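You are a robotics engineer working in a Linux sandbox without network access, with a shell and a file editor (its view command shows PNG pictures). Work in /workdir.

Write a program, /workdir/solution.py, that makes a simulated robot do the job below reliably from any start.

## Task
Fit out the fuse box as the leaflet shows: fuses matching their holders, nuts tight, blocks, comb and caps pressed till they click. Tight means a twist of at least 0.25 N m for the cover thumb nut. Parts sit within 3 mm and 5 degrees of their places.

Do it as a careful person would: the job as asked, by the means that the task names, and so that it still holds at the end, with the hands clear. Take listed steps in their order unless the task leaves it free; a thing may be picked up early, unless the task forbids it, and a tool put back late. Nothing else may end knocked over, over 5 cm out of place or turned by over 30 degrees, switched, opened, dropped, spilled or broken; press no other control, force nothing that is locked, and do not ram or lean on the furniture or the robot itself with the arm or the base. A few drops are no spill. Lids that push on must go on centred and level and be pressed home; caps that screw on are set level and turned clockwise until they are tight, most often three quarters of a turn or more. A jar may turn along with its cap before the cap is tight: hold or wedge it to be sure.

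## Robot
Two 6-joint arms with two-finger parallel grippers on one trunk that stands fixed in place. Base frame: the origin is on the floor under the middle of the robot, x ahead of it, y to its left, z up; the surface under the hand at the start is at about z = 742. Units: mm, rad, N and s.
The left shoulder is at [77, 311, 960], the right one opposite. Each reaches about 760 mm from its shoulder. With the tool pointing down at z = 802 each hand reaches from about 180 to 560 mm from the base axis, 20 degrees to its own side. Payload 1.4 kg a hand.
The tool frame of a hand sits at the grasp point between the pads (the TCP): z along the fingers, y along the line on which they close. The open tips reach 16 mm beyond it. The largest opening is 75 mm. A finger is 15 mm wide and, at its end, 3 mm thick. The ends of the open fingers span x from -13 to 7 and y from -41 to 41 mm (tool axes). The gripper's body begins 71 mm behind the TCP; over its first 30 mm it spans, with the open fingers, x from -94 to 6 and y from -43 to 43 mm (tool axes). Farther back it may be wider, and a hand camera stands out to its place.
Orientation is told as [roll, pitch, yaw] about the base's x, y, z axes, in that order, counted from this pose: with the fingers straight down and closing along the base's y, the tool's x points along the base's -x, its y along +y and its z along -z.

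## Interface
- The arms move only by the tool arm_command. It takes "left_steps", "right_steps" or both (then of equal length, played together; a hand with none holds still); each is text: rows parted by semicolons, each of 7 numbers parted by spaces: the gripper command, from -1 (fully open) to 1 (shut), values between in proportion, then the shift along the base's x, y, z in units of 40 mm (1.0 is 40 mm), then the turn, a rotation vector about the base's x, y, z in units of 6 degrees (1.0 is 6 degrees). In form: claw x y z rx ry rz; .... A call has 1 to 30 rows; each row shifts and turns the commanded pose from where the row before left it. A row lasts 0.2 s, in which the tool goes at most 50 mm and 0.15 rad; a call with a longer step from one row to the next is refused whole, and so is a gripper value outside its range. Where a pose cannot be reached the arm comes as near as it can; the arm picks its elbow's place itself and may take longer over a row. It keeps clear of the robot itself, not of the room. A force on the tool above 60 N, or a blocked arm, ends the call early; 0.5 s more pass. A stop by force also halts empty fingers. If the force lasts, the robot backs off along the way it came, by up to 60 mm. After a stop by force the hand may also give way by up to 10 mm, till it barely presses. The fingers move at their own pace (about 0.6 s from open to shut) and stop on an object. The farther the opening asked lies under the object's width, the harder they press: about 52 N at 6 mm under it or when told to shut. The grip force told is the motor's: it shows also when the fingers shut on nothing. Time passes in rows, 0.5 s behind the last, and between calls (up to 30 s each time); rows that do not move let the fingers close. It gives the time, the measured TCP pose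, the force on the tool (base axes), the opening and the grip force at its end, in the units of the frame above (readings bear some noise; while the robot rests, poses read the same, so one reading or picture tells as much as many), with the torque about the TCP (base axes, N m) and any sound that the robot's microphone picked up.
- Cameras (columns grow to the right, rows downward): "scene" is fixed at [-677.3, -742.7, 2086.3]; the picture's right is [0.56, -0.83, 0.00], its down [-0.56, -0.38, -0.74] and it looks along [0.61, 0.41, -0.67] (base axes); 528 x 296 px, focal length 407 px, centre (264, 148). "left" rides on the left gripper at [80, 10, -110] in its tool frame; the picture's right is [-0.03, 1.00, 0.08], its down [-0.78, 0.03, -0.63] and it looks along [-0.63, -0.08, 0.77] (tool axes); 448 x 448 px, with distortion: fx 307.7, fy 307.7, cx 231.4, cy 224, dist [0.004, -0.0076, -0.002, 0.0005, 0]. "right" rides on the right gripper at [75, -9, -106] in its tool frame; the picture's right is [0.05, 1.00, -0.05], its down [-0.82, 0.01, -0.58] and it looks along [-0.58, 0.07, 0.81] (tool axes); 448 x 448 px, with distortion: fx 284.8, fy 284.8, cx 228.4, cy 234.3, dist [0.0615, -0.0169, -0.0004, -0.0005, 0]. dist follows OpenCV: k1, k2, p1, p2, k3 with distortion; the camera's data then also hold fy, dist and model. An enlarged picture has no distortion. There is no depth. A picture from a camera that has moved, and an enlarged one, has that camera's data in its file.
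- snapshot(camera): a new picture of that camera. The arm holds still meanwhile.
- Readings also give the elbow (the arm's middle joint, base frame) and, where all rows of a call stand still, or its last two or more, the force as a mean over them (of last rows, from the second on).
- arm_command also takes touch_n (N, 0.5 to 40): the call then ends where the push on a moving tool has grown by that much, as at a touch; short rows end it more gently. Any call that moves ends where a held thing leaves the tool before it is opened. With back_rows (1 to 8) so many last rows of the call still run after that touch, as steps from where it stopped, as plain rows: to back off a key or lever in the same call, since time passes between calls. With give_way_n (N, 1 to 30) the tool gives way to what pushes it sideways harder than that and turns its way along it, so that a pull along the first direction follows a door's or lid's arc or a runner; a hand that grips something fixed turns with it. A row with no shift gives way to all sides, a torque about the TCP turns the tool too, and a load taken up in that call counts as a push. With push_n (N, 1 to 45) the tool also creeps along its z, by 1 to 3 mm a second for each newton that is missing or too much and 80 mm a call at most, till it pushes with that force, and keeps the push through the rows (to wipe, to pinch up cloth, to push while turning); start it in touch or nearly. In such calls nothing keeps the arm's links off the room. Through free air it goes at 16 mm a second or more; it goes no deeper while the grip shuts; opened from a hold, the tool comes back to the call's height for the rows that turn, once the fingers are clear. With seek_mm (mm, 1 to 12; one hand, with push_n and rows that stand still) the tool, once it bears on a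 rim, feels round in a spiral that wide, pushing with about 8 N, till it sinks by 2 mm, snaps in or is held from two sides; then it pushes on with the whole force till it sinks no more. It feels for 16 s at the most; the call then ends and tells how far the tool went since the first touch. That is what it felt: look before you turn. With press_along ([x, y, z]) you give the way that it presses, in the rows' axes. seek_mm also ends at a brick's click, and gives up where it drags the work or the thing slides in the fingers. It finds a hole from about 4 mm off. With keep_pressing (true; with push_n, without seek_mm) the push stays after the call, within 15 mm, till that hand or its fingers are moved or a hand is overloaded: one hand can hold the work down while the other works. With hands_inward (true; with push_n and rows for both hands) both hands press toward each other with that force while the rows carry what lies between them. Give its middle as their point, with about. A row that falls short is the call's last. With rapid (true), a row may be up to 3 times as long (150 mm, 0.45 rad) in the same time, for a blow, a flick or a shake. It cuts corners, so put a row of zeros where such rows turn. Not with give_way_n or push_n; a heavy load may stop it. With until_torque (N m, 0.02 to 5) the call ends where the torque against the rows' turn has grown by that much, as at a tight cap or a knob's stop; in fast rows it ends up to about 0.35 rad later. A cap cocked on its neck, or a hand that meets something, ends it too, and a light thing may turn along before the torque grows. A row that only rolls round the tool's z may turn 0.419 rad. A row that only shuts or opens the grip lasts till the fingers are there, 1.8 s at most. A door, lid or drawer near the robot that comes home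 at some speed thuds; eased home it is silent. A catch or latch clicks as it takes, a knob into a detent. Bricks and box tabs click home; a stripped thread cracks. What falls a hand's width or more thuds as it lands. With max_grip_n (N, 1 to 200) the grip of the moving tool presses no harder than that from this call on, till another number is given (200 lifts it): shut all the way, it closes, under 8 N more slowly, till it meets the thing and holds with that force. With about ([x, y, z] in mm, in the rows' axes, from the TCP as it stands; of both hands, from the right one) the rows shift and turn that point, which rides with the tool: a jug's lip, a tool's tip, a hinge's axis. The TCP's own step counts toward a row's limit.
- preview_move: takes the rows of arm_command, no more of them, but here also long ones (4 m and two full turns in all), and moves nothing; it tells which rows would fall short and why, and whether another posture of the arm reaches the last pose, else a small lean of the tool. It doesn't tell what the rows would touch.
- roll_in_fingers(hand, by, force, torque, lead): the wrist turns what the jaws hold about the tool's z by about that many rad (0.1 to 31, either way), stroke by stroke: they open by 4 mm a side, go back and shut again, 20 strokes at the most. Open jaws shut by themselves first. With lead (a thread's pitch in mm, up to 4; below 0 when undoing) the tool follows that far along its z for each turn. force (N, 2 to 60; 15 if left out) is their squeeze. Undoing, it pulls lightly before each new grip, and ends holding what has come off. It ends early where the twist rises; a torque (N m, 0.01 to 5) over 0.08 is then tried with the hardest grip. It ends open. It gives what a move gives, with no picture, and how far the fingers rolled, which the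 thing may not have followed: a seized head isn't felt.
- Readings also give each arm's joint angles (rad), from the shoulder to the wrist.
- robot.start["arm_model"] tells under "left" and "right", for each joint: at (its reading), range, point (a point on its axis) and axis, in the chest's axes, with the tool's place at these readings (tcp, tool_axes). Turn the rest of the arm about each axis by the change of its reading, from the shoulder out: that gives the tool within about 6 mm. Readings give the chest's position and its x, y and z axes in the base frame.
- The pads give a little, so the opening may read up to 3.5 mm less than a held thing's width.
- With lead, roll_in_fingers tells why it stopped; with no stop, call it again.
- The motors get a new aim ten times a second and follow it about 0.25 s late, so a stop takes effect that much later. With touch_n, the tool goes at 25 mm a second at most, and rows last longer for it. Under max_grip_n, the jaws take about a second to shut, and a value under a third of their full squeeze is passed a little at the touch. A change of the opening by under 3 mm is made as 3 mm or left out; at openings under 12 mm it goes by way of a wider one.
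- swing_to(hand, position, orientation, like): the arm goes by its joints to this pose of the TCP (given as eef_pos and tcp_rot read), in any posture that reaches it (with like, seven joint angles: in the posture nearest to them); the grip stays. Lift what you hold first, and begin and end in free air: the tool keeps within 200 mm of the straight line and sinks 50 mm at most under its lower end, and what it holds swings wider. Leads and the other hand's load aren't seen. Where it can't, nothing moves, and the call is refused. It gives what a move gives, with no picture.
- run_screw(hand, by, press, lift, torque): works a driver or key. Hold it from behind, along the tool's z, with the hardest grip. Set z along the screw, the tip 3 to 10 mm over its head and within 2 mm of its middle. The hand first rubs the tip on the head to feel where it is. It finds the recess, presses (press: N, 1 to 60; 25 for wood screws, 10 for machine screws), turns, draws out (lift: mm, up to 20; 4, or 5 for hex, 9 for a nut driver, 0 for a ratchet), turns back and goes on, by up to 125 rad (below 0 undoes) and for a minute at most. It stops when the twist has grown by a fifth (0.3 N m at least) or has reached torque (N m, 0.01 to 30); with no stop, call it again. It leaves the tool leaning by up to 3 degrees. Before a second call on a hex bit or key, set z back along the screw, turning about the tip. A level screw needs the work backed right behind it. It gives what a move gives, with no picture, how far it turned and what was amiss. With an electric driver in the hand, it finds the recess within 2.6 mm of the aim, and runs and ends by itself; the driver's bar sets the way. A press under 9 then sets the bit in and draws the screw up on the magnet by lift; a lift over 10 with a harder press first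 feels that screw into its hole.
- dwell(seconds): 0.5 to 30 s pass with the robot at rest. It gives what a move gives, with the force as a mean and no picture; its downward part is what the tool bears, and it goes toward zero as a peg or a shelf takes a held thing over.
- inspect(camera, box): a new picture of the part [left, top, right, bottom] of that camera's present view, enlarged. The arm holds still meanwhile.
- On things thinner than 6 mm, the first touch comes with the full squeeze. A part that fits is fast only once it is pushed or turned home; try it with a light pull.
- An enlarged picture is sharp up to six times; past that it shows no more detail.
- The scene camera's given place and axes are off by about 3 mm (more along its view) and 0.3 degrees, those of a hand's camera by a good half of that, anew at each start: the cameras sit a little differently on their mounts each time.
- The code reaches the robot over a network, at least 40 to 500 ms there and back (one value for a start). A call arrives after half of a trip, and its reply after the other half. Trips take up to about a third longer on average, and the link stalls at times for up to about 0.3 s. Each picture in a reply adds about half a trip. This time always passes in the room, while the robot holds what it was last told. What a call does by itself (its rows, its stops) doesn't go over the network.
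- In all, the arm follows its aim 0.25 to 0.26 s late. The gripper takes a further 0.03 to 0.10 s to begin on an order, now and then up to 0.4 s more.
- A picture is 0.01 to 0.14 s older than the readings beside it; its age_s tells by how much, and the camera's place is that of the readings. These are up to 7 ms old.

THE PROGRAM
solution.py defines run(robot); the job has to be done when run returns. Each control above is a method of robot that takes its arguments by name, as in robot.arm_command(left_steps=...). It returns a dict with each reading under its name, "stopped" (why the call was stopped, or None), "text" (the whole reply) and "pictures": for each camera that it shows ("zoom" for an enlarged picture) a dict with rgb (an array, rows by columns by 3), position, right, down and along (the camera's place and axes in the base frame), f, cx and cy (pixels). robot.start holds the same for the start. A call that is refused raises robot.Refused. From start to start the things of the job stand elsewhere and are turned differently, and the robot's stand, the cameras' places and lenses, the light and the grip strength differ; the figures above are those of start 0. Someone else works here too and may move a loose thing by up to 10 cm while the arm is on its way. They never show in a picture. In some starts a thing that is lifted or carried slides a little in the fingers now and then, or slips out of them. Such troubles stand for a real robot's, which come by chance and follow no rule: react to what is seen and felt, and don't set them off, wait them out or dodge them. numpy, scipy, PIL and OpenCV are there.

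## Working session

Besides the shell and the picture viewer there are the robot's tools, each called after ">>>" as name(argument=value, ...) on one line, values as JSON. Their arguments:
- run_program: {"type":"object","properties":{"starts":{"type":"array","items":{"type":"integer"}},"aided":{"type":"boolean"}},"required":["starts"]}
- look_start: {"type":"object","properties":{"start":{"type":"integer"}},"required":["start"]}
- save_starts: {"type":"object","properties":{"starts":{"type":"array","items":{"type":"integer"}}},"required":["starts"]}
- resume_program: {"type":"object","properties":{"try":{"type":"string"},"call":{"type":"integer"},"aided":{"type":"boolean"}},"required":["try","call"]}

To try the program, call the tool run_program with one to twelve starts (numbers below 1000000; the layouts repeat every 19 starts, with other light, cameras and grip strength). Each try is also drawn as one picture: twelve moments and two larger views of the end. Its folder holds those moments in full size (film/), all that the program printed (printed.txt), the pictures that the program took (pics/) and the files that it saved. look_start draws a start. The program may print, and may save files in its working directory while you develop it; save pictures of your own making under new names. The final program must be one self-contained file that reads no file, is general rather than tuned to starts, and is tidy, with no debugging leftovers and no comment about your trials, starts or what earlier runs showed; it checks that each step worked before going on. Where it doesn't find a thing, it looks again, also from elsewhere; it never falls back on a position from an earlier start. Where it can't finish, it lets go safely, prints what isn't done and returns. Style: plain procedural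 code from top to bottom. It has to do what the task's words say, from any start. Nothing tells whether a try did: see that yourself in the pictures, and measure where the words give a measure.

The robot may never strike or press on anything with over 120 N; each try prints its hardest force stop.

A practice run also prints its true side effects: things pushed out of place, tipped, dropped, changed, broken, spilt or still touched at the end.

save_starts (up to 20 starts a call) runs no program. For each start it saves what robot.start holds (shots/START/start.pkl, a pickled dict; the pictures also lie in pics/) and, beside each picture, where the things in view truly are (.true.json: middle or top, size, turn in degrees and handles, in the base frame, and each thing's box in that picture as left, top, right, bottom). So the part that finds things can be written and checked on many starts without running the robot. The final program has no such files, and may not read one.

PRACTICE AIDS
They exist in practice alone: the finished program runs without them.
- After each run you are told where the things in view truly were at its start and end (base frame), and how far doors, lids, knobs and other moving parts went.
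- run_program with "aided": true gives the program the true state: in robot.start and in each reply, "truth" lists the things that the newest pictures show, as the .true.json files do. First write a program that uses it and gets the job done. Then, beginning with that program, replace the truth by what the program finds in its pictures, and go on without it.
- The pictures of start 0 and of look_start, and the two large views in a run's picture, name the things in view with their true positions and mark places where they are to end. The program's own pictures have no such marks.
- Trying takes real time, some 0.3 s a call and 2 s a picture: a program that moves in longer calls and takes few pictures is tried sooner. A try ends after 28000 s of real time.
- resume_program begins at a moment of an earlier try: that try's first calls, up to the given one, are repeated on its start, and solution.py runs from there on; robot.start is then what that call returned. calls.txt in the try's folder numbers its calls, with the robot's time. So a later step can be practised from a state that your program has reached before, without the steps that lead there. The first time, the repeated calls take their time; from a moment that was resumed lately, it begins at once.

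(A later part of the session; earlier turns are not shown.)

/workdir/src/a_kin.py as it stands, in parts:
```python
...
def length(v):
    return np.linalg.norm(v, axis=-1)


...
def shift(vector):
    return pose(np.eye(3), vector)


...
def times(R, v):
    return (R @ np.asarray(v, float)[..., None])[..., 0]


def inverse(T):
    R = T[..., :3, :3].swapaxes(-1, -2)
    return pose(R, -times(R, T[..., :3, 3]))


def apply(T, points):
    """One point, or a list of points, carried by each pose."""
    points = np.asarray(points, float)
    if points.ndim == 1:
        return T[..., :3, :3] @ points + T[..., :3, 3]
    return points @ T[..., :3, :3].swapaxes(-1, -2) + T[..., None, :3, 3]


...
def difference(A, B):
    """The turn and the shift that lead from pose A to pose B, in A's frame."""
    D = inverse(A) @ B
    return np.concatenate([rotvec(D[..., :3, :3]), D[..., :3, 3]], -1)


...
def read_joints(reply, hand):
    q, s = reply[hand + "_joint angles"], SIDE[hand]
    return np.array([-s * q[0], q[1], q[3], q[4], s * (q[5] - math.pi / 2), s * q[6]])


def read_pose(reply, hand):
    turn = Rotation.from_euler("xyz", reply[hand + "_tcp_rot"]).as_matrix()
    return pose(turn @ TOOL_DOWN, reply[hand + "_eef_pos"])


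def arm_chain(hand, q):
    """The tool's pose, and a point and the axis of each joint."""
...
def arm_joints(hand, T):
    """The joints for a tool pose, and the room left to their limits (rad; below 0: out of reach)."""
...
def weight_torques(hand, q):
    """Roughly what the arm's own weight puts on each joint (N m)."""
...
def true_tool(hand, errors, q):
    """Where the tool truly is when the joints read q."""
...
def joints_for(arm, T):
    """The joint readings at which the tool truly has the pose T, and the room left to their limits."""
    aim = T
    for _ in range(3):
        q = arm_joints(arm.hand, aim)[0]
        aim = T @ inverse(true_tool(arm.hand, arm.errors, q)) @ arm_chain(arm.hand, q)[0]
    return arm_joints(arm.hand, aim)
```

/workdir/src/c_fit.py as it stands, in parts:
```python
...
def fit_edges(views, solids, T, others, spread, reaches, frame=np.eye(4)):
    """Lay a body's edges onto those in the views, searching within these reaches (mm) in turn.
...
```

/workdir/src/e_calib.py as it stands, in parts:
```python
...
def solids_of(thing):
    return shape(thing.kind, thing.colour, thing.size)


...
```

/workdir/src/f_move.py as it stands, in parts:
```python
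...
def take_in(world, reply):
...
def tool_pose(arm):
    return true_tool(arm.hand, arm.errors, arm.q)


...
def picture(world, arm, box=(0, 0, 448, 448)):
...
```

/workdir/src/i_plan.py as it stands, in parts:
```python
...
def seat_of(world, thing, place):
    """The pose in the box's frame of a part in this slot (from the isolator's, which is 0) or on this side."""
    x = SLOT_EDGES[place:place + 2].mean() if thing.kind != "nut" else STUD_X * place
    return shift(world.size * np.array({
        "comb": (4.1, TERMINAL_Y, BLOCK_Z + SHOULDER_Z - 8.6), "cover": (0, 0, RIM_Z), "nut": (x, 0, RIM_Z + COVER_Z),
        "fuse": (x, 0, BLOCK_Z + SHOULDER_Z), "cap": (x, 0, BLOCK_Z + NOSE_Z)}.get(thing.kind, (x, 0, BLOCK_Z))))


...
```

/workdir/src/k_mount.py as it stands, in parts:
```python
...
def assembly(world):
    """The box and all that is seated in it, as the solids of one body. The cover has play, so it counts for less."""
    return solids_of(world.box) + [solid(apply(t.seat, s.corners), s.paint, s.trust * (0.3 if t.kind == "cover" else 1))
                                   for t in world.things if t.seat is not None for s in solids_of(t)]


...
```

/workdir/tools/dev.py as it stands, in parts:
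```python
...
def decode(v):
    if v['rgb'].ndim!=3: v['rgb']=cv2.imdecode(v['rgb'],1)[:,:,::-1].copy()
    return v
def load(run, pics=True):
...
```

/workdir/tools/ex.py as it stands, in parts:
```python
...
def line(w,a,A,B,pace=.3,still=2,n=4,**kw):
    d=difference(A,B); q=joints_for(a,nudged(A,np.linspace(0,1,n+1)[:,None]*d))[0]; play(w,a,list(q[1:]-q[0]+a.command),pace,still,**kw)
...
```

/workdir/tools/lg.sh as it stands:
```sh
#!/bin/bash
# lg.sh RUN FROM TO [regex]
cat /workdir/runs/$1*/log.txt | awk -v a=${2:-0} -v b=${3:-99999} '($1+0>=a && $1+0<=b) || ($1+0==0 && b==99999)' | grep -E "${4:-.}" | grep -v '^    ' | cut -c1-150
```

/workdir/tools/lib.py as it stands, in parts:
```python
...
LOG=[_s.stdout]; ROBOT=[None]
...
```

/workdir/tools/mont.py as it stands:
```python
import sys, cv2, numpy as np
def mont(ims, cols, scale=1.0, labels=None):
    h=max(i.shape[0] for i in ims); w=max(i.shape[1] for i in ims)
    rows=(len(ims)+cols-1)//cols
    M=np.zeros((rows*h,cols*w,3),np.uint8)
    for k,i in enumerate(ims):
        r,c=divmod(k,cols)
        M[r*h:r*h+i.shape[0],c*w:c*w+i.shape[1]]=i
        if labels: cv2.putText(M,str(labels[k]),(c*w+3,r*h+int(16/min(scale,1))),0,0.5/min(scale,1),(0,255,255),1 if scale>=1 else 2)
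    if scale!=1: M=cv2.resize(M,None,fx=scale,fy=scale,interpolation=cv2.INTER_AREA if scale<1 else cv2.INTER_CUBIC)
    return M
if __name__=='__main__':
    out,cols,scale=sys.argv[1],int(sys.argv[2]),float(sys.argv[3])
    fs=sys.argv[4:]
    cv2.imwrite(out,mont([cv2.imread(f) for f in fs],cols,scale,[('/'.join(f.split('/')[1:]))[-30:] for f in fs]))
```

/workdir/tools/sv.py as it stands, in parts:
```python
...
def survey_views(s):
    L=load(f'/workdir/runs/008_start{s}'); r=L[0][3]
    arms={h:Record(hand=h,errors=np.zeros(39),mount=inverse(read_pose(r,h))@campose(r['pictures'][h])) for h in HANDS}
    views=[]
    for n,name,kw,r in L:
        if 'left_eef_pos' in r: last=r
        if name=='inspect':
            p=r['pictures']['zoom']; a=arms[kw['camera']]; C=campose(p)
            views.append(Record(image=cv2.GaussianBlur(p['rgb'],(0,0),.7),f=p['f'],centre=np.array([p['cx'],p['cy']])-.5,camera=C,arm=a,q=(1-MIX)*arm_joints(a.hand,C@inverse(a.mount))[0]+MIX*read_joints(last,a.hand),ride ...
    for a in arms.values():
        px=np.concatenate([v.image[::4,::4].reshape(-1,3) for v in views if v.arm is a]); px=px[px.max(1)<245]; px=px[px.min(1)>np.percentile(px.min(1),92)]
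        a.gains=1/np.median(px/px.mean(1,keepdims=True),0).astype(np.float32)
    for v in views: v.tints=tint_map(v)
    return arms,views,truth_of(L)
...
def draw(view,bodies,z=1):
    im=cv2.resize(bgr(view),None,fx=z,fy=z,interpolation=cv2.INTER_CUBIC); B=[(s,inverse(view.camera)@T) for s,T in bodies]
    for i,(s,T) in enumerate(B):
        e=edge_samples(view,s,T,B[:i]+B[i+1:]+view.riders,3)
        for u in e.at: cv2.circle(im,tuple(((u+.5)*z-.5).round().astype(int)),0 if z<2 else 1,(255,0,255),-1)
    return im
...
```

```bash
cd /workdir && tools/lg.sh 035_start202 0 4000 'LEG|SEAT|>>|lower|TROU|SLIDE|DRAG|found|twists|stroke|Trouble' | grep -v 'so far: [0-9]* $' | cut -c1-170 | head -90
```

```text
185 box SLIDE -40.6 ('right', array([ 0.17,  0.01, -0.98])) 
198 box found .77 [-0.6 -0.4 4.7 0.3] #18
198 comb LEG left 6.7 table 28.9 7 [683 457] 
219 cap LEG right 7.5 table 51.1 26 [707 -36] 
232  TROUBLE the fingers closed to 18.2 mm, not on the cap @ make_room deliver pick_up close_on 
244 box found .76 [0.1 -1.2 -1.0 0.0] #24
244 cap LEG right 7.3 table 51.1 26 [707 -37] 
253  TROUBLE the fingers closed to 18.2 mm, not on the cap @ make_room deliver pick_up close_on 
265 box found .77 [0.0 0.5 0.2 0.1] #26
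265 cap LEG right 11.0 table 39.7 26 [711 -33] 
269 cap LEG right 5.7 table 54.4 24 [719 -36] 
272 cap LEG right 7.4 table 54.6 26 [715 -37] 
298 isol LEG left 2.9 table 50.0 45.0 [502 204] 
318 isol LEG left .36 seat 10.0 45.0 [291 211] 
352 isol lowered [-0.7 0.5 0.5] [-6.2 3.4 -2.1] 
355  >> heard: snap 
363 isol SEATED? 1 .78 [-0.2 -0.0 -0.1 0.5 -0.1 -0.1] 
363 bhold LEG right 5.0 table 25.0 45.0 [341 71] 
389 bhold LEG right 3.2 table 45.0 45.0 [330 201] 
409 bhold LEG left .61 seat 15.0 45.0 [303 -9.8] 
460 bhold lowered [0.3 -1.5 3.8] [-4.3 2.5 2.9] 
465  >> heard: snap 
473 bhold SEATED? 1 .85 [0.1 0.7 -0.3 -0.3 -0.7 -0.3] 
473 rhold LEG left 3.2 table 50.0 45.0 [521 390] 
493 rhold LEG right .63 seat 5.0 45.0 [301 0.9] 
530 rhold lowered [-0.1 1.3 4.1] [2.7 0.6 4.5] 
536  >> heard: snap 
544 rhold SEATED? 1 .89 [-0.3 -0.3 -0.4 0.1 0.4 -0.8] 
544 ghold LEG left 3.6 table 30.0 45.0 [372 321] 
565 ghold LEG right .39 seat 5.0 45.0 [330 -303] 
602 ghold lowered [0.5 -0.5 4.3] [3.1 0.8 5.2] 
607  >> heard: snap 
615 ghold SEATED? 1 .87 [-0.3 -0.7 -0.3 0.3 -0.4 -0.7] 
615 yhold LEG left 2.9 table 35.0 45.0 [438 512] 
643 yhold LEG right .31 seat 5.0 45.0 [332 -303] 
679 yhold lowered [-0.3 -1.5 3.9] [1.3 -0.1 3.9] 
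684  >> heard: snap 
692 yhold SEATED? 1 .78 [-0.1 0.0 -0.2 -0.2 -0.4 -0.6] 
692 comb LEG left 5.1 hand 10.0 6.0 [301 443] 
747  >> heard: snap 
747 comb lowered [-0.2 -0.0 0.0] [2.9 1.0 2.3] 
755 comb SEATED? 1 .74 [0.4 0.5 0.1 -1.0 0.4 0.1] 
755 cove LEG right .30 seat 10.0 15.2 [612 -281] 
807 cove lowered [0.8 0.6 1.9] [-5.7 -4.5 -3.0] 
814 cove SEATED? 0 .89 [-0.2 -0.3 -0.0 -0.2 0.3 1.6] 
814 nut LEG right 1.1 seat 25.0 25.2 [430 -179] 
865 nut lowered [0.1 -1.3 4.6] [3.9 3.5 4.7] 
872 nut SEATED? 0 .55 [-2.6 -1.2 0.6 0.7 -1.1 4.9] 
872 nut stroke left 232.5 5.0 
883 nut twists .00 [-1.0 1.0 6.0] 
892 nut twists .65 [5.0 1.0 2.0] 
900 nut twists 1.3 [2.0 2.0 2.0] 
908 nut twists 1.9 [3.0 2.0 1.0] 
916 nut twists 2.6 [4.0 -1.0 6.0] 
924 nut twists 3.2 [3.0 4.0 4.0] 
932 nut twists 3.9 [5.0 5.0 0.0] 
940 nut twists 4.5 [2.0 5.0 5.0] 
949 nut twists 5.2 [4.0 5.0 3.0] 
958 nut twists 5.8 [16.0 28.0 17.0] 
970 nut twists 6.5 [2.0 2.0 2.0 3.0 2.0 1.0 4.0 -1.0 6.0 3.0 4.0 4.0 5.0 5.0 0.0 2.0 5.0 5.0 4.0 5.0 3.0 16.0 28.0 17.0 -1.0 31 32 37 30.0 33 33] 
978  TROUBLE the box is not where it was @ fit_part deliver mount secure check_seat measure 
990 box found .70 [-26.3 -9.8 -40 0.1] #113
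997 nut SEATED? 0 .72 [-0.4 -1.0 164 -0.6 -0.2 0.8] 
997 nut stroke left 232.5 5.0 
1010 nut twists .00 [29.0 26.0 30.0] 
1018 nut twists .65 [0.0 0.0 0.0 0.0 0.0 0.0 0.0 0.0 0.0 0.0 29.0 26.0 30.0 -6.0 33 47] 
1026 nut SEATED? 0 .66 [0.1 0.4 4.7 -0.4 -0.0 0.2] 
1026 nut LEG right .95 seat 25.0 25.2 [601 -487] 
1077 nut lowered [-1.1 0.6 14.1] [-1.2 -0.9 4.5] 
1114 nut lowered [-3.7 1.5 14.4] [0.3 -0.1 4.1] 
1159 nut lowered [-0.1 -0.0 5.5] [0.6 -0.3 6.8] 
1166 nut SEATED? 0 .57 [-1.1 -0.6 -2.8 -0.8 -0.1 5.8] 
1166 nut stroke right 247.5 10.0 
1180 nut twists .00 [8.0 4.0 4.0] 
1188 nut twists .69 [6.0 5.0 11.0] 
1196 nut twists 1.4 [1.0 0.0 2.0] 
1205 nut twists 2.1 [2.0 4.0 -2.0] 
1213 nut twists 2.7 [6.0 3.0 1.0] 
1221 nut twists 3.4 [0.0 1.0 1.0] 
1231 nut twists 4.1 [2.0 -1.0 4.0] 
1240 nut twists 4.8 [-1.0 1.0 -1.0] 
1248 nut twists 5.5 [-2.0 -1.0 24.0] 
1261 nut twists 6.2 [4.0 6.0 5.0 11.0 1.0 0.0 2.0 2.0 4.0 -2.0 6.0 3.0 1.0 0.0 1.0 1.0 2.0 -1.0 4.0 -1.0 1.0 -1.0 -2.0 -1.0 24.0 7.0 34 33 30.0 37 44 
1269  TROUBLE the box is not where it was @ fit_part deliver mount secure check_seat measure 
1281 box found .66 [-25.3 1.4 31 -0.1] #134
1281 nut LEG right .13 seat .00 25.2 [405 -81] 
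1570 nut LEG left inf table 62.0 33 [623 19.1] 
1570 nut DRAG [-90 156 0.0] left [0.4 -0.4 -0.8] [11.8 -20.5 6.2] 
2078  TROUBLE not found: nut @ fit_part deliver free_up draw_nearer look_again search 
2082  >> left hand out of reach, approached as far as the arm can: row 4 (row 4: joint 4 at its end (1 is at the shoulder); short by 7.0 mm and 0.0 ra
```

```bash
cd /workdir
tools/lg.sh 035_start199 765 790 . ; tools/lg.sh 035_start199 887 966 .
```

```text
765 ghold closed 45.6 46.1 [0.1 -0.2 -0.1 -0.1 -0.3 -1.0] 
767 ghold in hand .75 [0.2 0.6 -0.3 -0.7 -0.5 -1.3] #93
773 ghold measure .81 [-0.3 -0.8 -1.1 0.0] .74 [0.6 0.1 0.3 0.3 0.4 -0.7] #94
779 ghold measure .36 .71 [-0.4 5.1 -1.4 -7.9] [0.3 -1.1 2.8 0.0] .58 [0.2 -0.4 -0.1 0.6 0.1 -0.4] #95
779 ghold off [1.1 2.1 -0.0 0.6 4.4 34] (2, 1.6) 
786 ghold measure .33 .71 [-0.7 1.4 -2.3 2.9] [0.0 0.2 -0.1 0.1] .57 [-0.6 1.5 -0.5 -1.9 -0.5 0.8] #96
786 ghold off [1.3 -1.3 -0.5 0.9 -3.4 12.3] (3, 0.4) 
786  TROUBLE that is out of the right arm's reach @ fit_part deliver mount line_up settle steer 
887 ghold closed 46.0 46.1 [-0.2 -0.3 0.2 -0.3 -0.2 -0.2] 
889 ghold in hand .73 [0.2 0.3 -0.1 0.2 -0.3 -0.0] #110
895 ghold measure .80 [0.1 -2.4 0.0 -0.2] .75 [0.4 -0.1 0.3 0.5 0.5 -0.9] #111
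901 ghold measure .37 .70 [0.2 5.0 -0.6 -7.6] [0.2 -0.6 2.7 -0.2] .63 [-0.2 -0.5 -0.4 0.3 -0.3 0.5] #112
901 ghold off [-0.6 1.9 -0.7 0.0 3.7 34] (3, 1.7) 
915 ghold measure .35 .72 [-0.3 1.7 0.1 0.7] [0.0 0.2 -0.2 -0.1] .51 [0.3 -0.2 0.6 -1.1 0.3 3.6] #113
915 ghold off [0.5 -2.4 0.9 1.0 -3.9 17.2] (9, 1.0) 
923 ghold measure .36 .71 [-0.6 6.2 -2.5 -5.2] [0.1 0.3 0.2 -0.1] .40 [-1.8 -1.1 0.3 1.9 -1.8 -2.2] #114
923 ghold off [-0.4 0.7 0.9 -1.4 0.4 25.7] (4, 0.7) 
933 ghold lowered [0.1 1.0 10.9] [-2.9 -1.4 2.2] 
934  press 9 [1.3 -0.0 -1.2] [3.7 1.7 8.1] 46.0 
935  press 16 [1.5 -0.4 -2.6] [0.5 -0.0 15.0] 46.0 
936  press 23 [2.0 -1.3 -3.6] [0.8 -0.4 20.8] 46.0 
937  press 30 [3.2 -3.2 -7.3] [2.0 0.3 27.4] 46.0 
938  press 37 [4.8 -4.8 -12.5] [1.7 1.0 33] 46.0 
939  press 44 [5.5 -5.3 -13.7] [2.5 0.2 40] 46.0 
940  press 51 [6.6 -5.8 -14.7] [3.9 1.9 47] 46.0 
948 ghold measure .67 .72 [-0.6 2.8 -2.8 0.2] [-0.1 -0.0 0.4 0.2] .43 [0.1 -2.5 -3.6 4.9 -2.7 -0.3] #115
948 ghold SEATED? 0 .43 [0.1 -2.7 -3.0 2.0 0.5 -0.4] 
958  press 9 [0.2 -1.6 -2.0] [-1.4 1.1 9.1] .00 
959  press 16 [-0.4 -2.8 -3.8] [-0.6 0.6 15.2] .00 
960  press 23 [-1.1 -4.9 -6.8] [-0.6 0.0 21.5] .00 
961  press 30 [-2.4 -6.0 -13.0] [1.8 -1.3 27.0] .00 
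962  press 37 [-2.5 -7.4 -15.1] [-0.4 -0.1 33] .00 
963  press 44 [-2.2 -8.5 -16.4] [0.6 -0.5 39] .00 
964  >> stops so far: 1 stopped in row 6 (left hand): the arm was blocked (hand on something outside); the commanded pose is now the measured one 
965  >> stops so far: 1 
965  TROUBLE stopped in row 6 (left hand): the arm was blocked (hand on something outside); the commanded pose is now the measured one @ fit_part deli
966  >> stops so far: 1 
```

```bash
cd /workdir && python3 -c "
import cv2,numpy as np
a=[cv2.imread(f'runs/035_start199/f{n:03d}.jpg') for n in (112,115)]
cv2.imwrite('v/a.png',np.vstack(a))"
```

```text
(no output)
```

View /workdir/v/a.png

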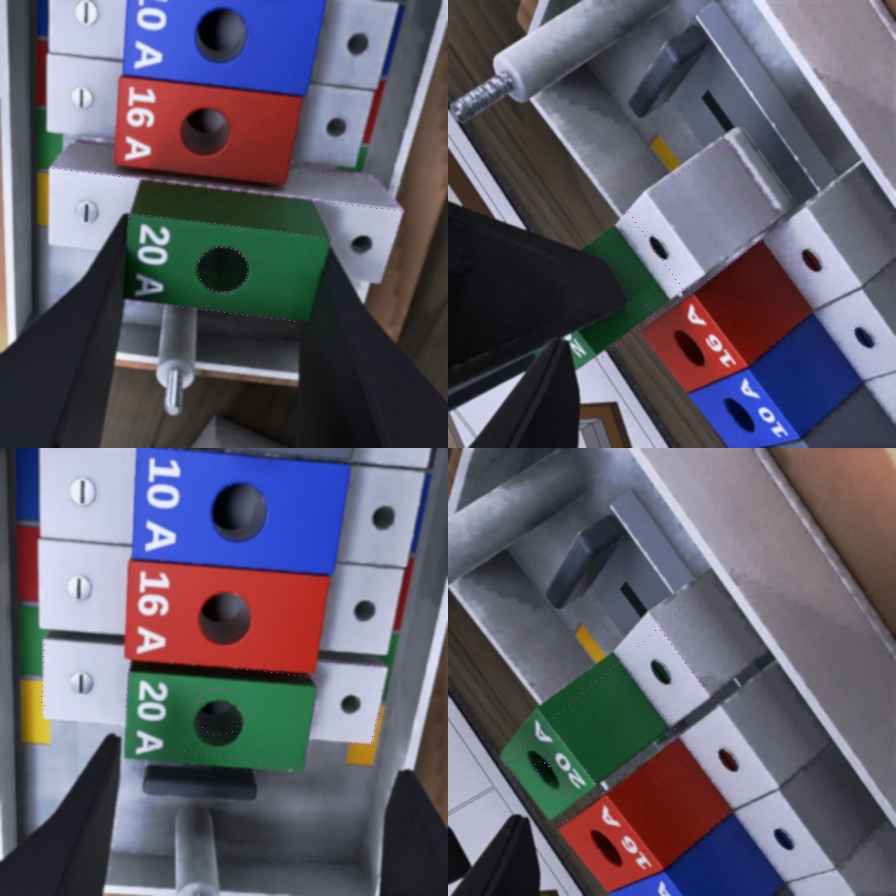

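```bash
cd /workdir && cat > tools/rp.py <<'E'
from sv import *
import lib,glob
class Stub:
    class Refused(Exception): pass
    def __init__(s,L): s.L=L; s.n=0
    def inspect(s,**kw):
        s.n+=1; assert s.L[s.n][1]=='inspect',(s.n,s.L[s.n][1])
        return {'pictures':{'zoom':decode(dict(s.L[s.n][3]['pictures']['zoom']))}}
_L={}
def log_of(run):
    if run not in _L: _L[run]={e[0]:e for e in load('/workdir/runs/'+run,False)}
    return _L[run]
def world_at(run,n):
    """checkpoint before call n, with the arms as they were read last at or before call n; next picture is call n+1"""
    c=max(k for k in (int(f.split('ck')[-1][:-4]) for f in glob.glob(f'/workdir/runs/{run}/ck*.pkl')) if k<=n)
    w=pickle.load(open(f'/workdir/runs/{run}/ck{c}.pkl','rb')); w.robot=Stub(log_of(run)); goto(w,n); return w
def goto(w,n):
    L=w.robot.L; w.robot.n=n
    while 'left_eef_pos' not in L[n][3]: n-=1
    o=LOG[0]; LOG[0]=open(os.devnull,'w'); take_in(w,L[n][3]); LOG[0]=o
def view_at(w,n):
    goto(w,n-1); return picture(w,w.arms[HANDS.index(w.robot.L[n][2]['camera'])])
def truth_at(L,n):
    while 'truth' not in L[n][3]: n-=1
    t=L[n][3]['truth']; return t['things'] if isinstance(t,dict) else t
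def thing(w,kind,colour=None): return [t for t in w.things if t.kind==kind and (colour is None or t.colour==colour)][0]
E
cat > /tmp/a.py <<'E'
import sys; sys.path.insert(0,'/workdir/tools')
from rp import *
w=world_at('035_start199',897); L=w.robot.L
for n in range(890,902): print(n,L[n][1],L[n][2].get('camera'),L[n][2].get('box'))
t=thing(w,'holder','green'); t.T=w.box.T@seat_of(w,t,3)@shift((0,0,28))
vs=[view_at(w,n) for n in (898,899)]
fixed=assembly(w)
for sel in (vs,vs[:1],vs[1:]):
  for reaches in ((5,),(5,2.5),(5,2.5,1.2),(5,5,2.5,2.5,1.2)):
    f=fit_edges(sel,fixed,w.box.T,[(solids_of(t),t.T)],(0.3,0.3,0.8,3,3,1.5),reaches)
    print(len(sel),reaches,round(f.support,2),difference(w.box.T,f.T)/(DEG,DEG,DEG,1,1,1))
cv2.imwrite('/workdir/v/a.png',np.hstack([draw(v,[(fixed,w.box.T),(solids_of(t),t.T)]) for v in vs]))
E
python3 /tmp/a.py
```

```text
890 arm_command None None
891 arm_command None None
892 arm_command None None
893 arm_command None None
894 inspect right [101, 0, 396, 295]
895 inspect right [142, 74, 374, 306]
896 arm_command None None
897 arm_command None None
898 inspect right [69, 0, 447, 378]
899 inspect right [143, 74, 373, 304]
900 inspect left [114, 0, 447, 333]
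901 inspect left [139, 56, 294, 211]
2 (5,) 0.32 [-0.53 -2.21 -0.26  2.86 -1.42 -6.68]
2 (5, 2.5) 0.36 [ 0.1  -2.18 -0.17  2.99 -0.99 -7.59]
2 (5, 2.5, 1.2) 0.37 [ 0.29 -2.08 -0.05  3.02 -0.87 -7.65]
2 (5, 5, 2.5, 2.5, 1.2) 0.37 [ 1.9  -1.91 -0.38  2.62 -0.44 -7.04]
1 (5,) 0.37 [-1.08 -2.08 -0.47  2.52 -1.69 -6.15]
1 (5, 2.5) 0.36 [-0.72 -1.72 -0.3   2.02 -1.36 -6.74]
1 (5, 2.5, 1.2) 0.37 [-0.15 -1.19  0.01  1.53 -1.13 -6.94]
1 (5, 5, 2.5, 2.5, 1.2) 0.4 [ 0.28 -0.45  0.1   0.43 -0.96 -7.42]
1 (5,) 0.28 [ 0.07 -2.26  0.14  3.02 -1.27 -6.99]
1 (5, 2.5) 0.36 [ 0.8  -2.18  0.31  3.07 -0.79 -7.83]
1 (5, 2.5, 1.2) 0.36 [ 0.84 -1.98  0.5   2.86 -0.75 -7.81]
1 (5, 5, 2.5, 2.5, 1.2) 0.36 [ 2.32 -1.75  0.97  2.37 -0.3  -7.02]
```

View /workdir/v/a.png

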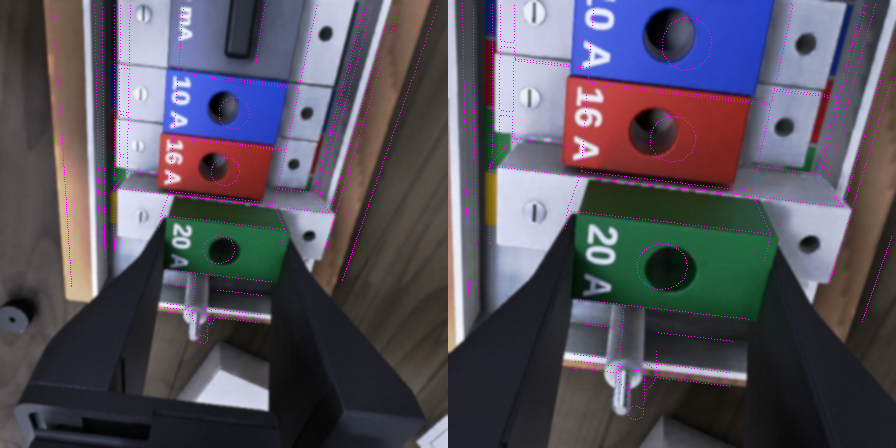

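```bash
cd /workdir && cat > /tmp/a.py <<'E'
import sys; sys.path.insert(0,'/workdir/tools')
from rp import *
w=world_at('035_start199',897); L=w.robot.L
a=w.arms[1]; print(a.errors[:24].reshape(4,6)/DEG)
print(w.arms[0].errors[:24].reshape(4,6)/DEG)
for n in list(range(887,935)):
    if 'left_eef_pos' not in L[n][3]: continue
    goto(w,n); tr=L[n][3].get('truth'); tr=tr['things'] if isinstance(tr,dict) else tr
    g=[x for x in tr or [] if x['name']=='green fuse holder']
    if n==887: print(g)
    if g: print(n,a.q,weight_torques(a.hand,a.q)[3:],apply(inverse(tool_pose(a)),g[0]['centre']))
E
python3 /tmp/a.py | cut -c1-200 | head -36
```

```text
[[ 0.15  0.39  0.28 -4.02  0.95  1.34]
 [-0.29 -0.05 -0.4  -0.1   0.    0.06]
 [ 0.   -0.01  0.03  0.13  0.84 -0.01]
 [ 0.    0.02  0.01  0.01 -0.03 -0.01]]
[[ 0.29  0.81  0.57  0.5  -1.77  3.94]
 [-0.23 -0.03 -0.2   0.15 -0.36  0.05]
 [ 0.    0.01  0.03  0.47  0.82 -0.01]
 [ 0.    0.03  0.02  0.12 -0.15 -0.01]]
[{'name': 'green fuse holder', 'centre': [261.0, -321.0, 766.0], 'size': [23.0, 95.0, 57.0], 'yaw': 39.0, 'tilt': 0, 'foot_top_z': [737.0, 794.0]}]
887 [ 0.09  0.37  2.27  0.72 -0.1   0.56] [-0.15  0.07  0.  ] [ 5.84  4.27 26.58]
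888 [ 0.1   0.19  2.28  0.82 -0.11  0.55] [-0.04  0.07 -0.  ] [ 6.54  3.96 26.3 ]
890 [ 0.41  0.94  0.86  1.26  0.17 -1.83] [ 0.37 -0.12  0.  ] [-5.87 -3.83 23.39]
891 [ 0.42  0.94  0.86  1.25  0.17 -1.84] [ 0.38 -0.12  0.  ] [-6.62 -4.23 22.82]
892 [ 0.42  0.93  0.88  1.23  0.18 -1.84] [ 0.4  -0.12  0.  ] [-6.43 -4.09 22.94]
893 [ 0.42  0.93  0.84  1.26  0.18 -1.84] [ 0.42 -0.12  0.  ] [-6.86 -3.25 23.17]
896 [ 0.43  1.16  0.6   1.39  0.17 -1.85] [ 0.21 -0.12 -0.  ] [-7.44  0.7  25.59]
897 [ 0.43  1.17  0.59  1.4   0.17 -1.85] [ 0.21 -0.12 -0.  ] [-7.4   0.42 26.  ]
902 [ 0.44  1.15  0.68  1.33  0.14 -1.85] [ 0.2 -0.1 -0. ] [-6.8  -0.59 25.08]
903 [ 0.44  1.14  0.69  1.33  0.14 -1.85] [ 0.21 -0.1  -0.  ] [-7.52 -0.34 25.02]
904 [ 0.45  1.13  0.7   1.32  0.13 -1.85] [ 0.23 -0.1  -0.  ] [-7.52 -0.73 25.23]
905 [ 0.45  1.13  0.69  1.33  0.13 -1.85] [ 0.22 -0.1  -0.  ] [-7.34 -0.82 25.09]
906 [ 0.45  1.13  0.69  1.32  0.13 -1.85] [ 0.23 -0.1  -0.  ] [-7.09 -0.98 25.2 ]
907 [ 0.45  1.13  0.69  1.33  0.13 -1.85] [ 0.22 -0.1  -0.  ] [-7.02 -1.13 25.84]
908 [ 0.44  1.14  0.69  1.33  0.13 -1.85] [ 0.22 -0.1  -0.  ] [-4.97 -1.93 25.14]
909 [ 0.45  1.14  0.69  1.33  0.13 -1.85] [ 0.21 -0.1  -0.  ] [-7.28 -0.96 24.96]
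910 [ 0.45  1.14  0.7   1.32  0.13 -1.85] [ 0.21 -0.1  -0.  ] [-6.96 -0.91 24.81]
911 [ 0.45  1.14  0.68  1.33  0.13 -1.85] [ 0.21 -0.1  -0.  ] [-7.17 -0.2  24.84]
916 [ 0.43  1.16  0.66  1.35  0.17 -1.85] [ 0.21 -0.12 -0.  ] [-4.35 -0.42 25.52]
917 [ 0.43  1.16  0.63  1.36  0.17 -1.85] [ 0.21 -0.12 -0.  ] [-5.44 -0.42 25.92]
918 [ 0.43  1.17  0.62  1.37  0.17 -1.85] [ 0.21 -0.12 -0.  ] [-5.63 -0.31 25.85]
919 [ 0.43  1.17  0.62  1.37  0.17 -1.85] [ 0.21 -0.12 -0.  ] [-6.78 -0.11 26.56]
924 [ 0.43  1.15  0.7   1.31  0.17 -1.87] [ 0.21 -0.12 -0.  ] [-7.92 -0.68 25.54]
925 [ 0.44  1.13  0.7   1.31  0.16 -1.87] [ 0.23 -0.11 -0.  ] [-7.47 -0.47 25.39]
926 [ 0.43  1.13  0.7   1.31  0.16 -1.87] [ 0.23 -0.11 -0.  ] [-6.47 -0.83 25.36]
927 [ 0.44  1.13  0.72  1.29  0.15 -1.87] [ 0.23 -0.11 -0.  ] [-7.24 -0.43 25.08]
928 [ 0.44  1.14  0.7   1.3   0.15 -1.87] [ 0.23 -0.11 -0.  ] [-6.94 -0.64 25.63]
```

```bash
cd /workdir && grep -h calibrated runs/035_*/log.txt | awk 'NR%4==0' ; cat > tools/held.py <<'E'
from rp import *
def held_data(run):
    """list of (hand, name, [n], [q], [centre]) for intervals in which a thing hangs freely in a hand"""
    L=log_of(run); out=[]; cur={h:None for h in HANDS}
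    for n in sorted(L):
        r=L[n][3]
        if 'left_eef_pos' not in r or L[n][1]!='arm_command': continue
        tr=r.get('truth',[]); tr=tr['things'] if isinstance(tr,dict) else tr
        for h in HANDS:
            T=read_pose(r,h)
            if r[h+'_grasp_force']<12 or r[h+'_finger_gap']<3: cur[h]=None; continue
            c=[x for x in tr if length(apply(T,15*EZ)-x['centre'])<45 and 'box' not in x['name'] and 'nut' not in x['name']]
            if len(c)==0: continue
            x=min(c,key=lambda x:length(apply(T,15*EZ)-x['centre']))
            if cur[h] is None: cur[h]=(h,x['name'],[],[],[],[]); out.append(cur[h]); z0=x['centre'][2]; continue
            if x['name']==cur[h][1]:
                cur[h][2].append(n); cur[h][3].append(arm_joints(h,T)[0]); cur[h][4].append(x['centre']); cur[h][5].append(x['foot_top_z'][0])
    return out
if __name__=='__main__':
    D={}
    for s in (194,195,199,201,202):
        run=f'035_start{s}'; w=world_at(run,186); w.robot=None; d=held_data(run); _L=log_of.__globals__['_L']; _L.clear()
        D[s]=w,d; print(s,len(d),sum(len(x[2]) for x in d))
    pickle.dump(D,open('/workdir/v/held.pkl','wb'))
E
python3 tools/held.py; cat tools/kin1.py | head -50
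```

```text
187  calibrated 139 [1.1 2.4] 955.7 738.8 
183  calibrated 166 [1.0 2.2] 980.3 740.6 
185  calibrated 160 [1.1 2.5] 1047.6 735.1 
183  calibrated 137 [1.1 2.4] 938.6 744.5 
185  calibrated 139 [1.2 2.3] 943.4 747.8 
185  calibrated 171 [1.1 2.1] 1023.4 735.1 
from lib import *
import pickle
shots,things,P,X=pickle.load(open('/workdir/v/ba.pkl','rb')); s0=1.031
def twist_cols(h,q,C):
    T,pts,ax=arm_chain(h,q); R=C[:3,:3]; c=C[:3,3]
    tw=lambda a,p:np.r_[R.T@a,R.T@np.cross(a,c-p)]
    tl=lambda a:np.r_[0,0,0,R.T@a]
    J=[tw(a,p) for a,p in zip(ax,pts)]
    masses=[(1.3,(pts[1]+pts[2])/2,1),(1.0,(pts[2]+pts[3])/2,2),(.46,pts[4]+ax[4]*50,3),(.35,apply(T,[-44,0,-160]),4),(.7,apply(T,[-40,0,-90]),5)]
    tau=[sum(m*9.81e-3*np.cross(p-pts[j],-EZ)@ax[j] for m,p,k in masses if k>=j) for j in range(6)]
    F={}
    for j in range(6):
        F[f'off{j}']=J[j]*DEG; F[f'gain{j}']=J[j]*DEG*(q[j]-[0,.5,1.4,1,0,0][j]); F[f'flex{j}']=J[j]*DEG*tau[j]; F[f'play{j}']=J[j]*DEG*np.tanh(tau[j]/.02)
        F[f'sq{j}']=J[j]*DEG*(q[j]-[0,.5,1.4,1,0,0][j])**2
    for k in range(3):
        F[f'camr{k}']=np.eye(6)[k]*DEG*.1; F[f'camt{k}']=np.eye(6)[3+k]
        F[f'baser{k}']=tw(np.eye(3)[k],pts[0])*DEG; F[f'baset{k}']=tl(np.eye(3)[k])*3
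        F[f'len{k}']=tl(unit(pts[k+2]-pts[k+1])); F[f'toolr{k}']=tw(T[:3,k],T[:3,3])*DEG; F[f'toolt{k}']=tl(T[:3,k])*3
        F[f'worldr{k}']=tw(np.eye(3)[k],T[:3,3])*DEG
    return F
if __name__=='__main__':
  for h in HANDS:
    sh=[s for s in shots if s.h==h]; Y=[];Fs=[];Ws=[]
    for s in sh:
        C=s.C.copy(); C[:3,3]*=s0; Y.append(difference(s.read,C)); Fs.append(twist_cols(h,s.q,s.read))
        cov=np.linalg.inv(s.H+1e-6*np.eye(6))*4+np.diag([.001]*3+[.3]*3)**2; Ws.append(np.linalg.cholesky(np.linalg.inv(cov)).T)
    Y=np.array(Y); Ws=np.array(Ws)
    for groups in (['off','cam'],['off','cam','flex'],['off','cam','gain'],['off','cam','play'],['off','cam','base'],['off','cam','tool'],['off','cam','len'],['off','cam','flex','play'],['off','cam','tool','flex','play'],['off','cam','tool','flex','play','base','len','gain']):
        ks=[k for g in groups for k in Fs[0] if k.startswith(g)]
        A=np.array([[F[k] for k in ks] for F in Fs]).transpose(0,2,1); w=np.ones(len(Y))
        WA=Ws@A; WY=(Ws@Y[...,None])[...,0]
        for it in range(20):
            x=np.linalg.solve(np.einsum('n,nij,nik->jk',w,WA,WA)+np.eye(len(ks))/4,np.einsum('n,nij,ni->j',w,WA,WY)); e=np.sqrt(((WY-WA@x)**2).mean(1)); w=1/(1+(e/1.5)**2)**1.5
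        r=Y-A@x
        print(h,groups,np.median(e).round(2),np.median(np.abs(r),0)*[57,57,57,1,1,1])
        if len(groups)>3 or len(groups)==2: print('    ',' '.join(f'{k}={v:.2f}' for k,v in zip(ks,x) if abs(v)>.02))
    print(e)
    for s,a in zip(sh,A): s.pred=nudged(s.read,a@x)
  pickle.dump({s.n:s.pred for s in shots},open('/workdir/v/pred.pkl','wb'))Traceback (most recent call last):
  File "/workdir/tools/held.py", line 22, in <module>
    run=f'035_start{s}'; w=world_at(run,186); w.robot=None; d=held_data(run); _L=log_of.__globals__['_L']; _L.clear()
                           ~~~~~~~~^^^^^^^^^
  File "/workdir/tools/rp.py", line 15, in world_at
    c=max(k for k in (int(f.split('ck')[-1][:-4]) for f in glob.glob(f'/workdir/runs/{run}/ck*.pkl')) if k<=n)
ValueError: max() iterable argument is empty
```

```bash
cd /workdir && sed -i 's/world_at(run,186)/world_at(run,190)/' tools/held.py && python3 tools/held.py
```

```text
194 18 377
195 5 28
199 22 324
201 14 206
202 32 208
```

```bash
cd /workdir && cat > /tmp/a.py <<'E'
import sys; sys.path.insert(0,'/workdir/tools')
from rp import *
D=pickle.load(open('/workdir/v/held.pkl','rb'))
im=np.full((5*180,1000,3),255,np.uint8); rng=np.random.default_rng(0)
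for r,(s,(w,d)) in enumerate(D.items()):
  for h,name,n,q,c,z in d:
    if len(n)<3: continue
    a=w.arms[HANDS.index(h)]; q=np.array(q); c=np.array(c); z=np.array(z); T=true_tool(h,a.errors,q)
    inbox=(np.abs(c[:,0]-490)<80)&(np.abs(c[:,1]-w.box.T[1,3])<120)
    ok=z>w.table_z+np.where(inbox,40,6)
    if ok.sum()<3: continue
    q,c,T=q[ok],c[ok],T[ok]
    loc=times(T[:,:3,:3].swapaxes(1,2),c-T[:,:3,3]); _,P,A=arm_chain(h,q); tau=weight_torques(h,q)
    J=times(T[:,:3,:3].swapaxes(1,2),np.cross(A[:,3],c-P[:,3]))
    ref=loc[tau[:,3].argmin()]; ang=((loc-ref)*J).sum(1)/(J*J).sum(1)/DEG
    col=tuple(int(v) for v in rng.integers(0,200,3)); o=np.argsort(tau[:,3])
    pts=np.stack([500*HANDS.index(h)+330+tau[o,3]*150,r*180+90-ang[o]*50],1).astype(np.int32)
    cv2.polylines(im,[pts],False,col); [cv2.circle(im,tuple(p),2,col,-1) for p in pts]
  for k in (0,1):
    cv2.line(im,(500*k+330,r*180),(500*k+330,r*180+180),(0,0,0)); cv2.line(im,(0,r*180),(1000,r*180),(0,0,0)); cv2.putText(im,f'{s} {HANDS[k]} (150px/Nm, 50px/deg)',(500*k+5,r*180+15),0,.45,(0,0,0))
cv2.imwrite('/workdir/v/a.png',im)
E
python3 /tmp/a.py
```

```text
(no output)
```

View /workdir/v/a.png

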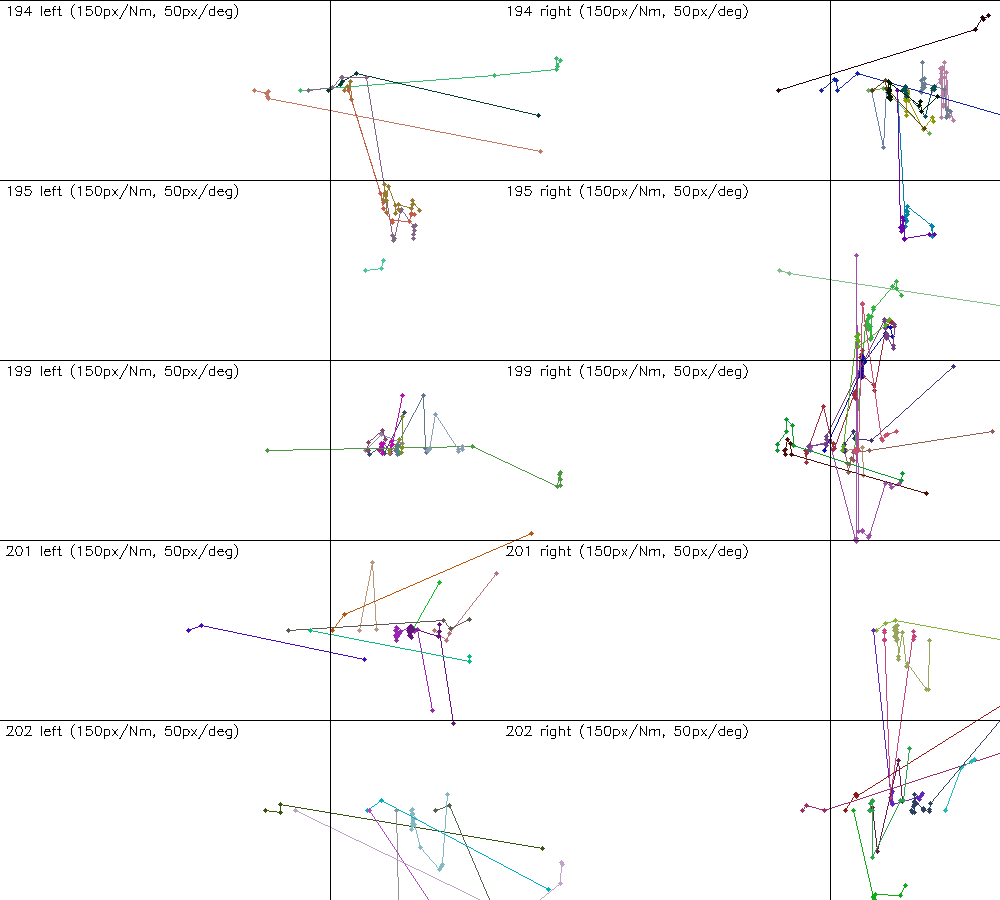

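```bash
cd /workdir && cat > /tmp/a.py <<'E'
import sys; sys.path.insert(0,'/workdir/tools')
from rp import *
w=world_at('035_start199',897); L=w.robot.L
a=w.arms[1]
for n in (891,892,893,896,897,902,903,908,916,919,924,928,932,933):
    if 'left_eef_pos' not in L[n][3]: continue
    goto(w,n); tr=truth_at(L,n)
    g=[x for x in tr if x['name']=='green fuse holder'][0]; r=[x for x in tr if x['name']=='red fuse holder'][0]
    print(n,a.force,a.torque,tool_pose(a)[:3,3].round(1),g['centre'],g['yaw'],g['tilt'],r['centre'],r['yaw'],((read_joints(L[n][3],'right')-a.q)*1000).round(0))
print(L[896][2]); print(L[896][3]['text'][-400:])
E
python3 /tmp/a.py | cut -c1-400 | head -36
```

```text
891 [-1.4 -0.2 -1.1] [-0.04 -0.01  0.01] [505.5 -16.9 889. ] [504.0, -19.0, 865.0] -80.0 6 [497.0, 13.0, 791.0] -80.0 [-1. -1. -2.  2.  2.  1.]
892 [-5.3 -2.  -1.5] [ 0.01 -0.03  0.03] [505.2 -14.6 893.1] [504.0, -16.0, 869.0] -80.0 7 [497.0, 13.0, 791.0] -80.0 [-0. -1.  3. -2.  1. -2.]
893 [-2.3 -1.7 -1.6] [ 0.02 -0.04  0.  ] [506.  -11.5 902.3] [506.0, -13.0, 878.0] -80.0 8 [497.0, 13.0, 791.0] -80.0 [ 0.  1.  1. -0. -1. -0.]
896 [-8.1 -3.7 -0.8] [0.06 0.03 0.02] [506.9  -8.5 844.5] [508.0, -11.0, 818.0] -80.0 1 [497.0, 13.0, 791.0] -80.0 [ 0. -0.  3. -1.  1.  1.]
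897 [-3.19 -1.71 -1.52] [ 0.01 -0.06 -0.02] [507.2  -8.6 844.9] [508.0, -11.0, 818.0] -80.0 1 [497.0, 13.0, 791.0] -80.0 [-1. -4.  6. -3. -1.  0.]
902 [-3.8 -1.6 -1.2] [ 0.02  0.06 -0.01] [503.   -8.1 828.8] [503.0, -11.0, 803.0] -80.0 1 [497.0, 13.0, 791.0] -80.0 [-0. -1. -0.  1.  0.  0.]
903 [-4.2 -3.3 -2. ] [ 0.07 -0.01  0.03] [502.5  -7.4 831.9] [503.0, -11.0, 806.0] -79.0 1 [497.0, 13.0, 791.0] -80.0 [ 0. -2.  2. -1. -0. -1.]
908 [-9.2 -4.  -1.2] [-0.03 -0.05  0.04] [504.5  -9.5 832.6] [503.0, -11.0, 807.0] -79.0 1 [497.0, 13.0, 791.0] -80.0 [ 0. -3.  3. -2.  1.  0.]
916 [-4.7 -1.7 -1.3] [-0.06  0.    0.01] [505.6  -9.2 833.9] [505.0, -9.0, 808.0] -80.0 1 [497.0, 13.0, 791.0] -80.0 [-0. -0. -2.  2. -1.  1.]
919 [ 7.7  1.4 -1. ] [-0.1   0.03  0.07] [506.9  -7.3 837.4] [507.0, -9.0, 810.0] -80.0 1 [497.0, 13.0, 791.0] -80.0 [-0. -3.  6. -4.  0. -1.]
924 [ 5.8  1.7 -0.9] [-0.01  0.01  0.06] [505.3  -7.7 827.5] [505.0, -11.0, 801.0] -81.0 1 [497.0, 13.0, 791.0] -80.0 [ 0.  2. -1.  1. -1.  0.]
928 [ 1.9  0.  -1. ] [-0.02  0.    0.  ] [507.   -7.5 828.4] [507.0, -10.0, 802.0] -81.0 0 [497.0, 13.0, 791.0] -80.0 [-1.  2. -4.  2.  1.  2.]
932 [3.9 0.9 1.9] [-0.09  0.06  0.  ] [507.1  -8.7 823.6] [506.0, -11.0, 798.0] -81.0 1 [497.0, 13.0, 791.0] -80.0 [ 1. -1. -0.  0.  0. -1.]
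933 [-2.94 -1.36  2.18] [-0.01  0.04  0.  ] [506.9  -8.9 822.6] [506.0, -11.0, 798.0] -81.0 1 [497.0, 13.0, 791.0] -80.0 [ 0. -2.  3. -1. -0.  0.]
{'right_steps': '1.00000 -0.01921 0.05284 -0.04088 0.03901 0.15469 -0.02839;1.00000 0.00729 -0.00719 -0.18873 -0.11281 0.11952 0.00764;1.00000 0.00380 -0.00885 -0.18938 -0.11293 0.11945 0.00851;1.00000 0.00381 0.00257 -0.18280 -0.08662 0.13352 0.00035;1.00000 -0.00006 0.00077 -0.18380 -0.08682 0.13339 0.00072;1.00000 0.00438 0.00284 -0.18245 -0.08651 0.13319 0.00038;1.00000 -0.00035 0.00063 -0.183
-1.424]
right_contact_force: [-8.1, -3.7, -0.8]
right_ft_torque: [0.06, 0.03, 0.02]
right_finger_gap: 46.0
right_grasp_force: 51.9
right_joint angles: [0.431, 1.164, 0.0, 0.599, 1.393, 1.403, 1.848]
right_elbow: [298.0, -190.0, 1064.9]
right joints allow a turn about the tool's z of: [0.175, -0.175]
chest position: [-0.0, -0.2, 959.9]
chest axes: [[1.0, 0.0, 0.0], [0.0, 1.0, 0.0], [0.0, 0.0, 1.0]]
```

```bash
cd /workdir && cat > /tmp/a.py <<'E'
import sys; sys.path.insert(0,'/workdir/tools')
from rp import *
w=world_at('035_start199',897); L=w.robot.L
t=thing(w,'holder','green'); fixed=assembly(w); a=w.arms[1]
goto(w,897); g=inverse(tool_pose(a))@w.box.T@seat_of(w,t,3)@shift((0,0,28))
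for n in (894,898,912,920):
  vs=[view_at(w,n),view_at(w,n+1)]; P=tool_pose(a)@g
  fs=[fit_edges(vs,fixed,w.box.T@shift((x,y,0)),[(solids_of(t),P)],(2,2,2,5,5,5),(5,2.5,1.2,1.2)) for x in (-3,3) for y in (-6,0)]
  f=max(fs,key=lambda f:f.support); print(n,round(f.support,2),difference(w.box.T,f.T)/(DEG,DEG,DEG,1,1,1))
  D=w.box.T@inverse(f.T); T=D@tool_pose(a); print('   dq deg',(joints_for(a,T)[0]-a.q)/DEG, 'tcp',T[:3,3]-tool_pose(a)[:3,3], weight_torques('right',a.q))
E
python3 /tmp/a.py | cut -c1-400 | head -36
```

```text
894 0.81 [ 0.06  0.26  0.1  -2.44  0.02 -0.23]
   dq deg [-0.12  0.04 -0.25  0.35 -0.23  0.06] tcp [ 0.42 -1.64  0.4 ] [ 0.   11.93  5.39  0.42 -0.12  0.  ]
898 0.69 [ 0.13  0.14 -0.07 -1.72 -4.56  1.87]
   dq deg [-0.26  3.6  -6.78  3.36 -0.09  0.33] tcp [ 5.03 -0.51 -1.81] [ 0.   12.7   5.18  0.21 -0.12 -0.  ]
912 0.75 [ 0.13  0.03 -0.12 -1.44 -3.48  0.81]
   dq deg [-0.26  2.17 -4.1   2.1   0.01  0.38] tcp [ 3.96 -0.64 -0.79] [ 0.   12.63  5.18  0.21 -0.1  -0.  ]
920 0.69 [ 0.17  0.01 -0.18 -1.31 -3.59  3.42]
   dq deg [-0.26  2.84 -4.84  2.23  0.05  0.44] tcp [ 4.15 -0.49 -3.43] [ 0.   12.72  5.18  0.21 -0.12 -0.  ]
```

```bash
cd /workdir && cat > /tmp/a.py <<'E'
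import sys; sys.path.insert(0,'/workdir/tools')
from rp import *
w=world_at('035_start199',897); L=w.robot.L
t=thing(w,'holder','green'); fixed=assembly(w); a=w.arms[1]
goto(w,897); g=inverse(tool_pose(a))@w.box.T@seat_of(w,t,3)@shift((0,0,28))
for n in (894,898,912,920):
  vs=[view_at(w,n),view_at(w,n+1)]; P=tool_pose(a)@g
  for dp in (-1.5,-.75,0):
    D=true_tool('right',a.errors,a.q+np.array([-.2,0,0,dp,0,0])*DEG)@inverse(tool_pose(a))
    f=fit_edges(vs,fixed,inverse(D)@w.box.T,[(solids_of(t),P)],(2,2,2,5,5,5),(5,5,2.5,2.5,1.2,1.2))
    T=w.box.T@inverse(f.T)@tool_pose(a); print(n,dp,round(f.support,2),difference(w.box.T,f.T)/(DEG,DEG,DEG,1,1,1),'dq',(joints_for(a,T)[0]-a.q)/DEG)
E
python3 /tmp/a.py | cut -c1-400 | head -36
```

```text
894 -1.5 0.25 [-0.3   0.57  0.11 -2.27 -7.32 -8.24] dq [-0.04  2.42 -6.64  4.03 -0.63  0.04]
894 -0.75 0.81 [ 0.06  0.26  0.1  -2.44  0.02 -0.23] dq [-0.11  0.03 -0.24  0.34 -0.23  0.06]
894 0 0.81 [ 0.06  0.26  0.09 -2.44  0.02 -0.23] dq [-0.12  0.04 -0.25  0.35 -0.23  0.06]
898 -1.5 0.69 [ 0.12  0.14 -0.07 -1.72 -4.56  1.87] dq [-0.26  3.56 -6.69  3.31 -0.09  0.33]
898 -0.75 0.69 [ 0.13  0.14 -0.07 -1.72 -4.56  1.87] dq [-0.26  3.6  -6.77  3.35 -0.09  0.33]
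898 0 0.69 [ 0.13  0.14 -0.07 -1.72 -4.56  1.87] dq [-0.26  3.62 -6.81  3.38 -0.09  0.33]
912 -1.5 0.75 [ 0.13  0.03 -0.12 -1.44 -3.48  0.8 ] dq [-0.26  2.16 -4.08  2.09  0.01  0.38]
912 -0.75 0.75 [ 0.13  0.03 -0.12 -1.44 -3.48  0.8 ] dq [-0.26  2.16 -4.08  2.09  0.01  0.38]
912 0 0.75 [ 0.13  0.03 -0.12 -1.44 -3.48  0.8 ] dq [-0.26  2.16 -4.09  2.09  0.01  0.38]
920 -1.5 0.69 [ 0.16  0.01 -0.18 -1.31 -3.59  3.42] dq [-0.26  2.82 -4.8   2.2   0.05  0.44]
920 -0.75 0.69 [ 0.17  0.01 -0.18 -1.31 -3.59  3.42] dq [-0.26  2.83 -4.83  2.22  0.05  0.44]
920 0 0.69 [ 0.17  0.01 -0.18 -1.31 -3.59  3.42] dq [-0.26  2.84 -4.84  2.23  0.05  0.44]
```

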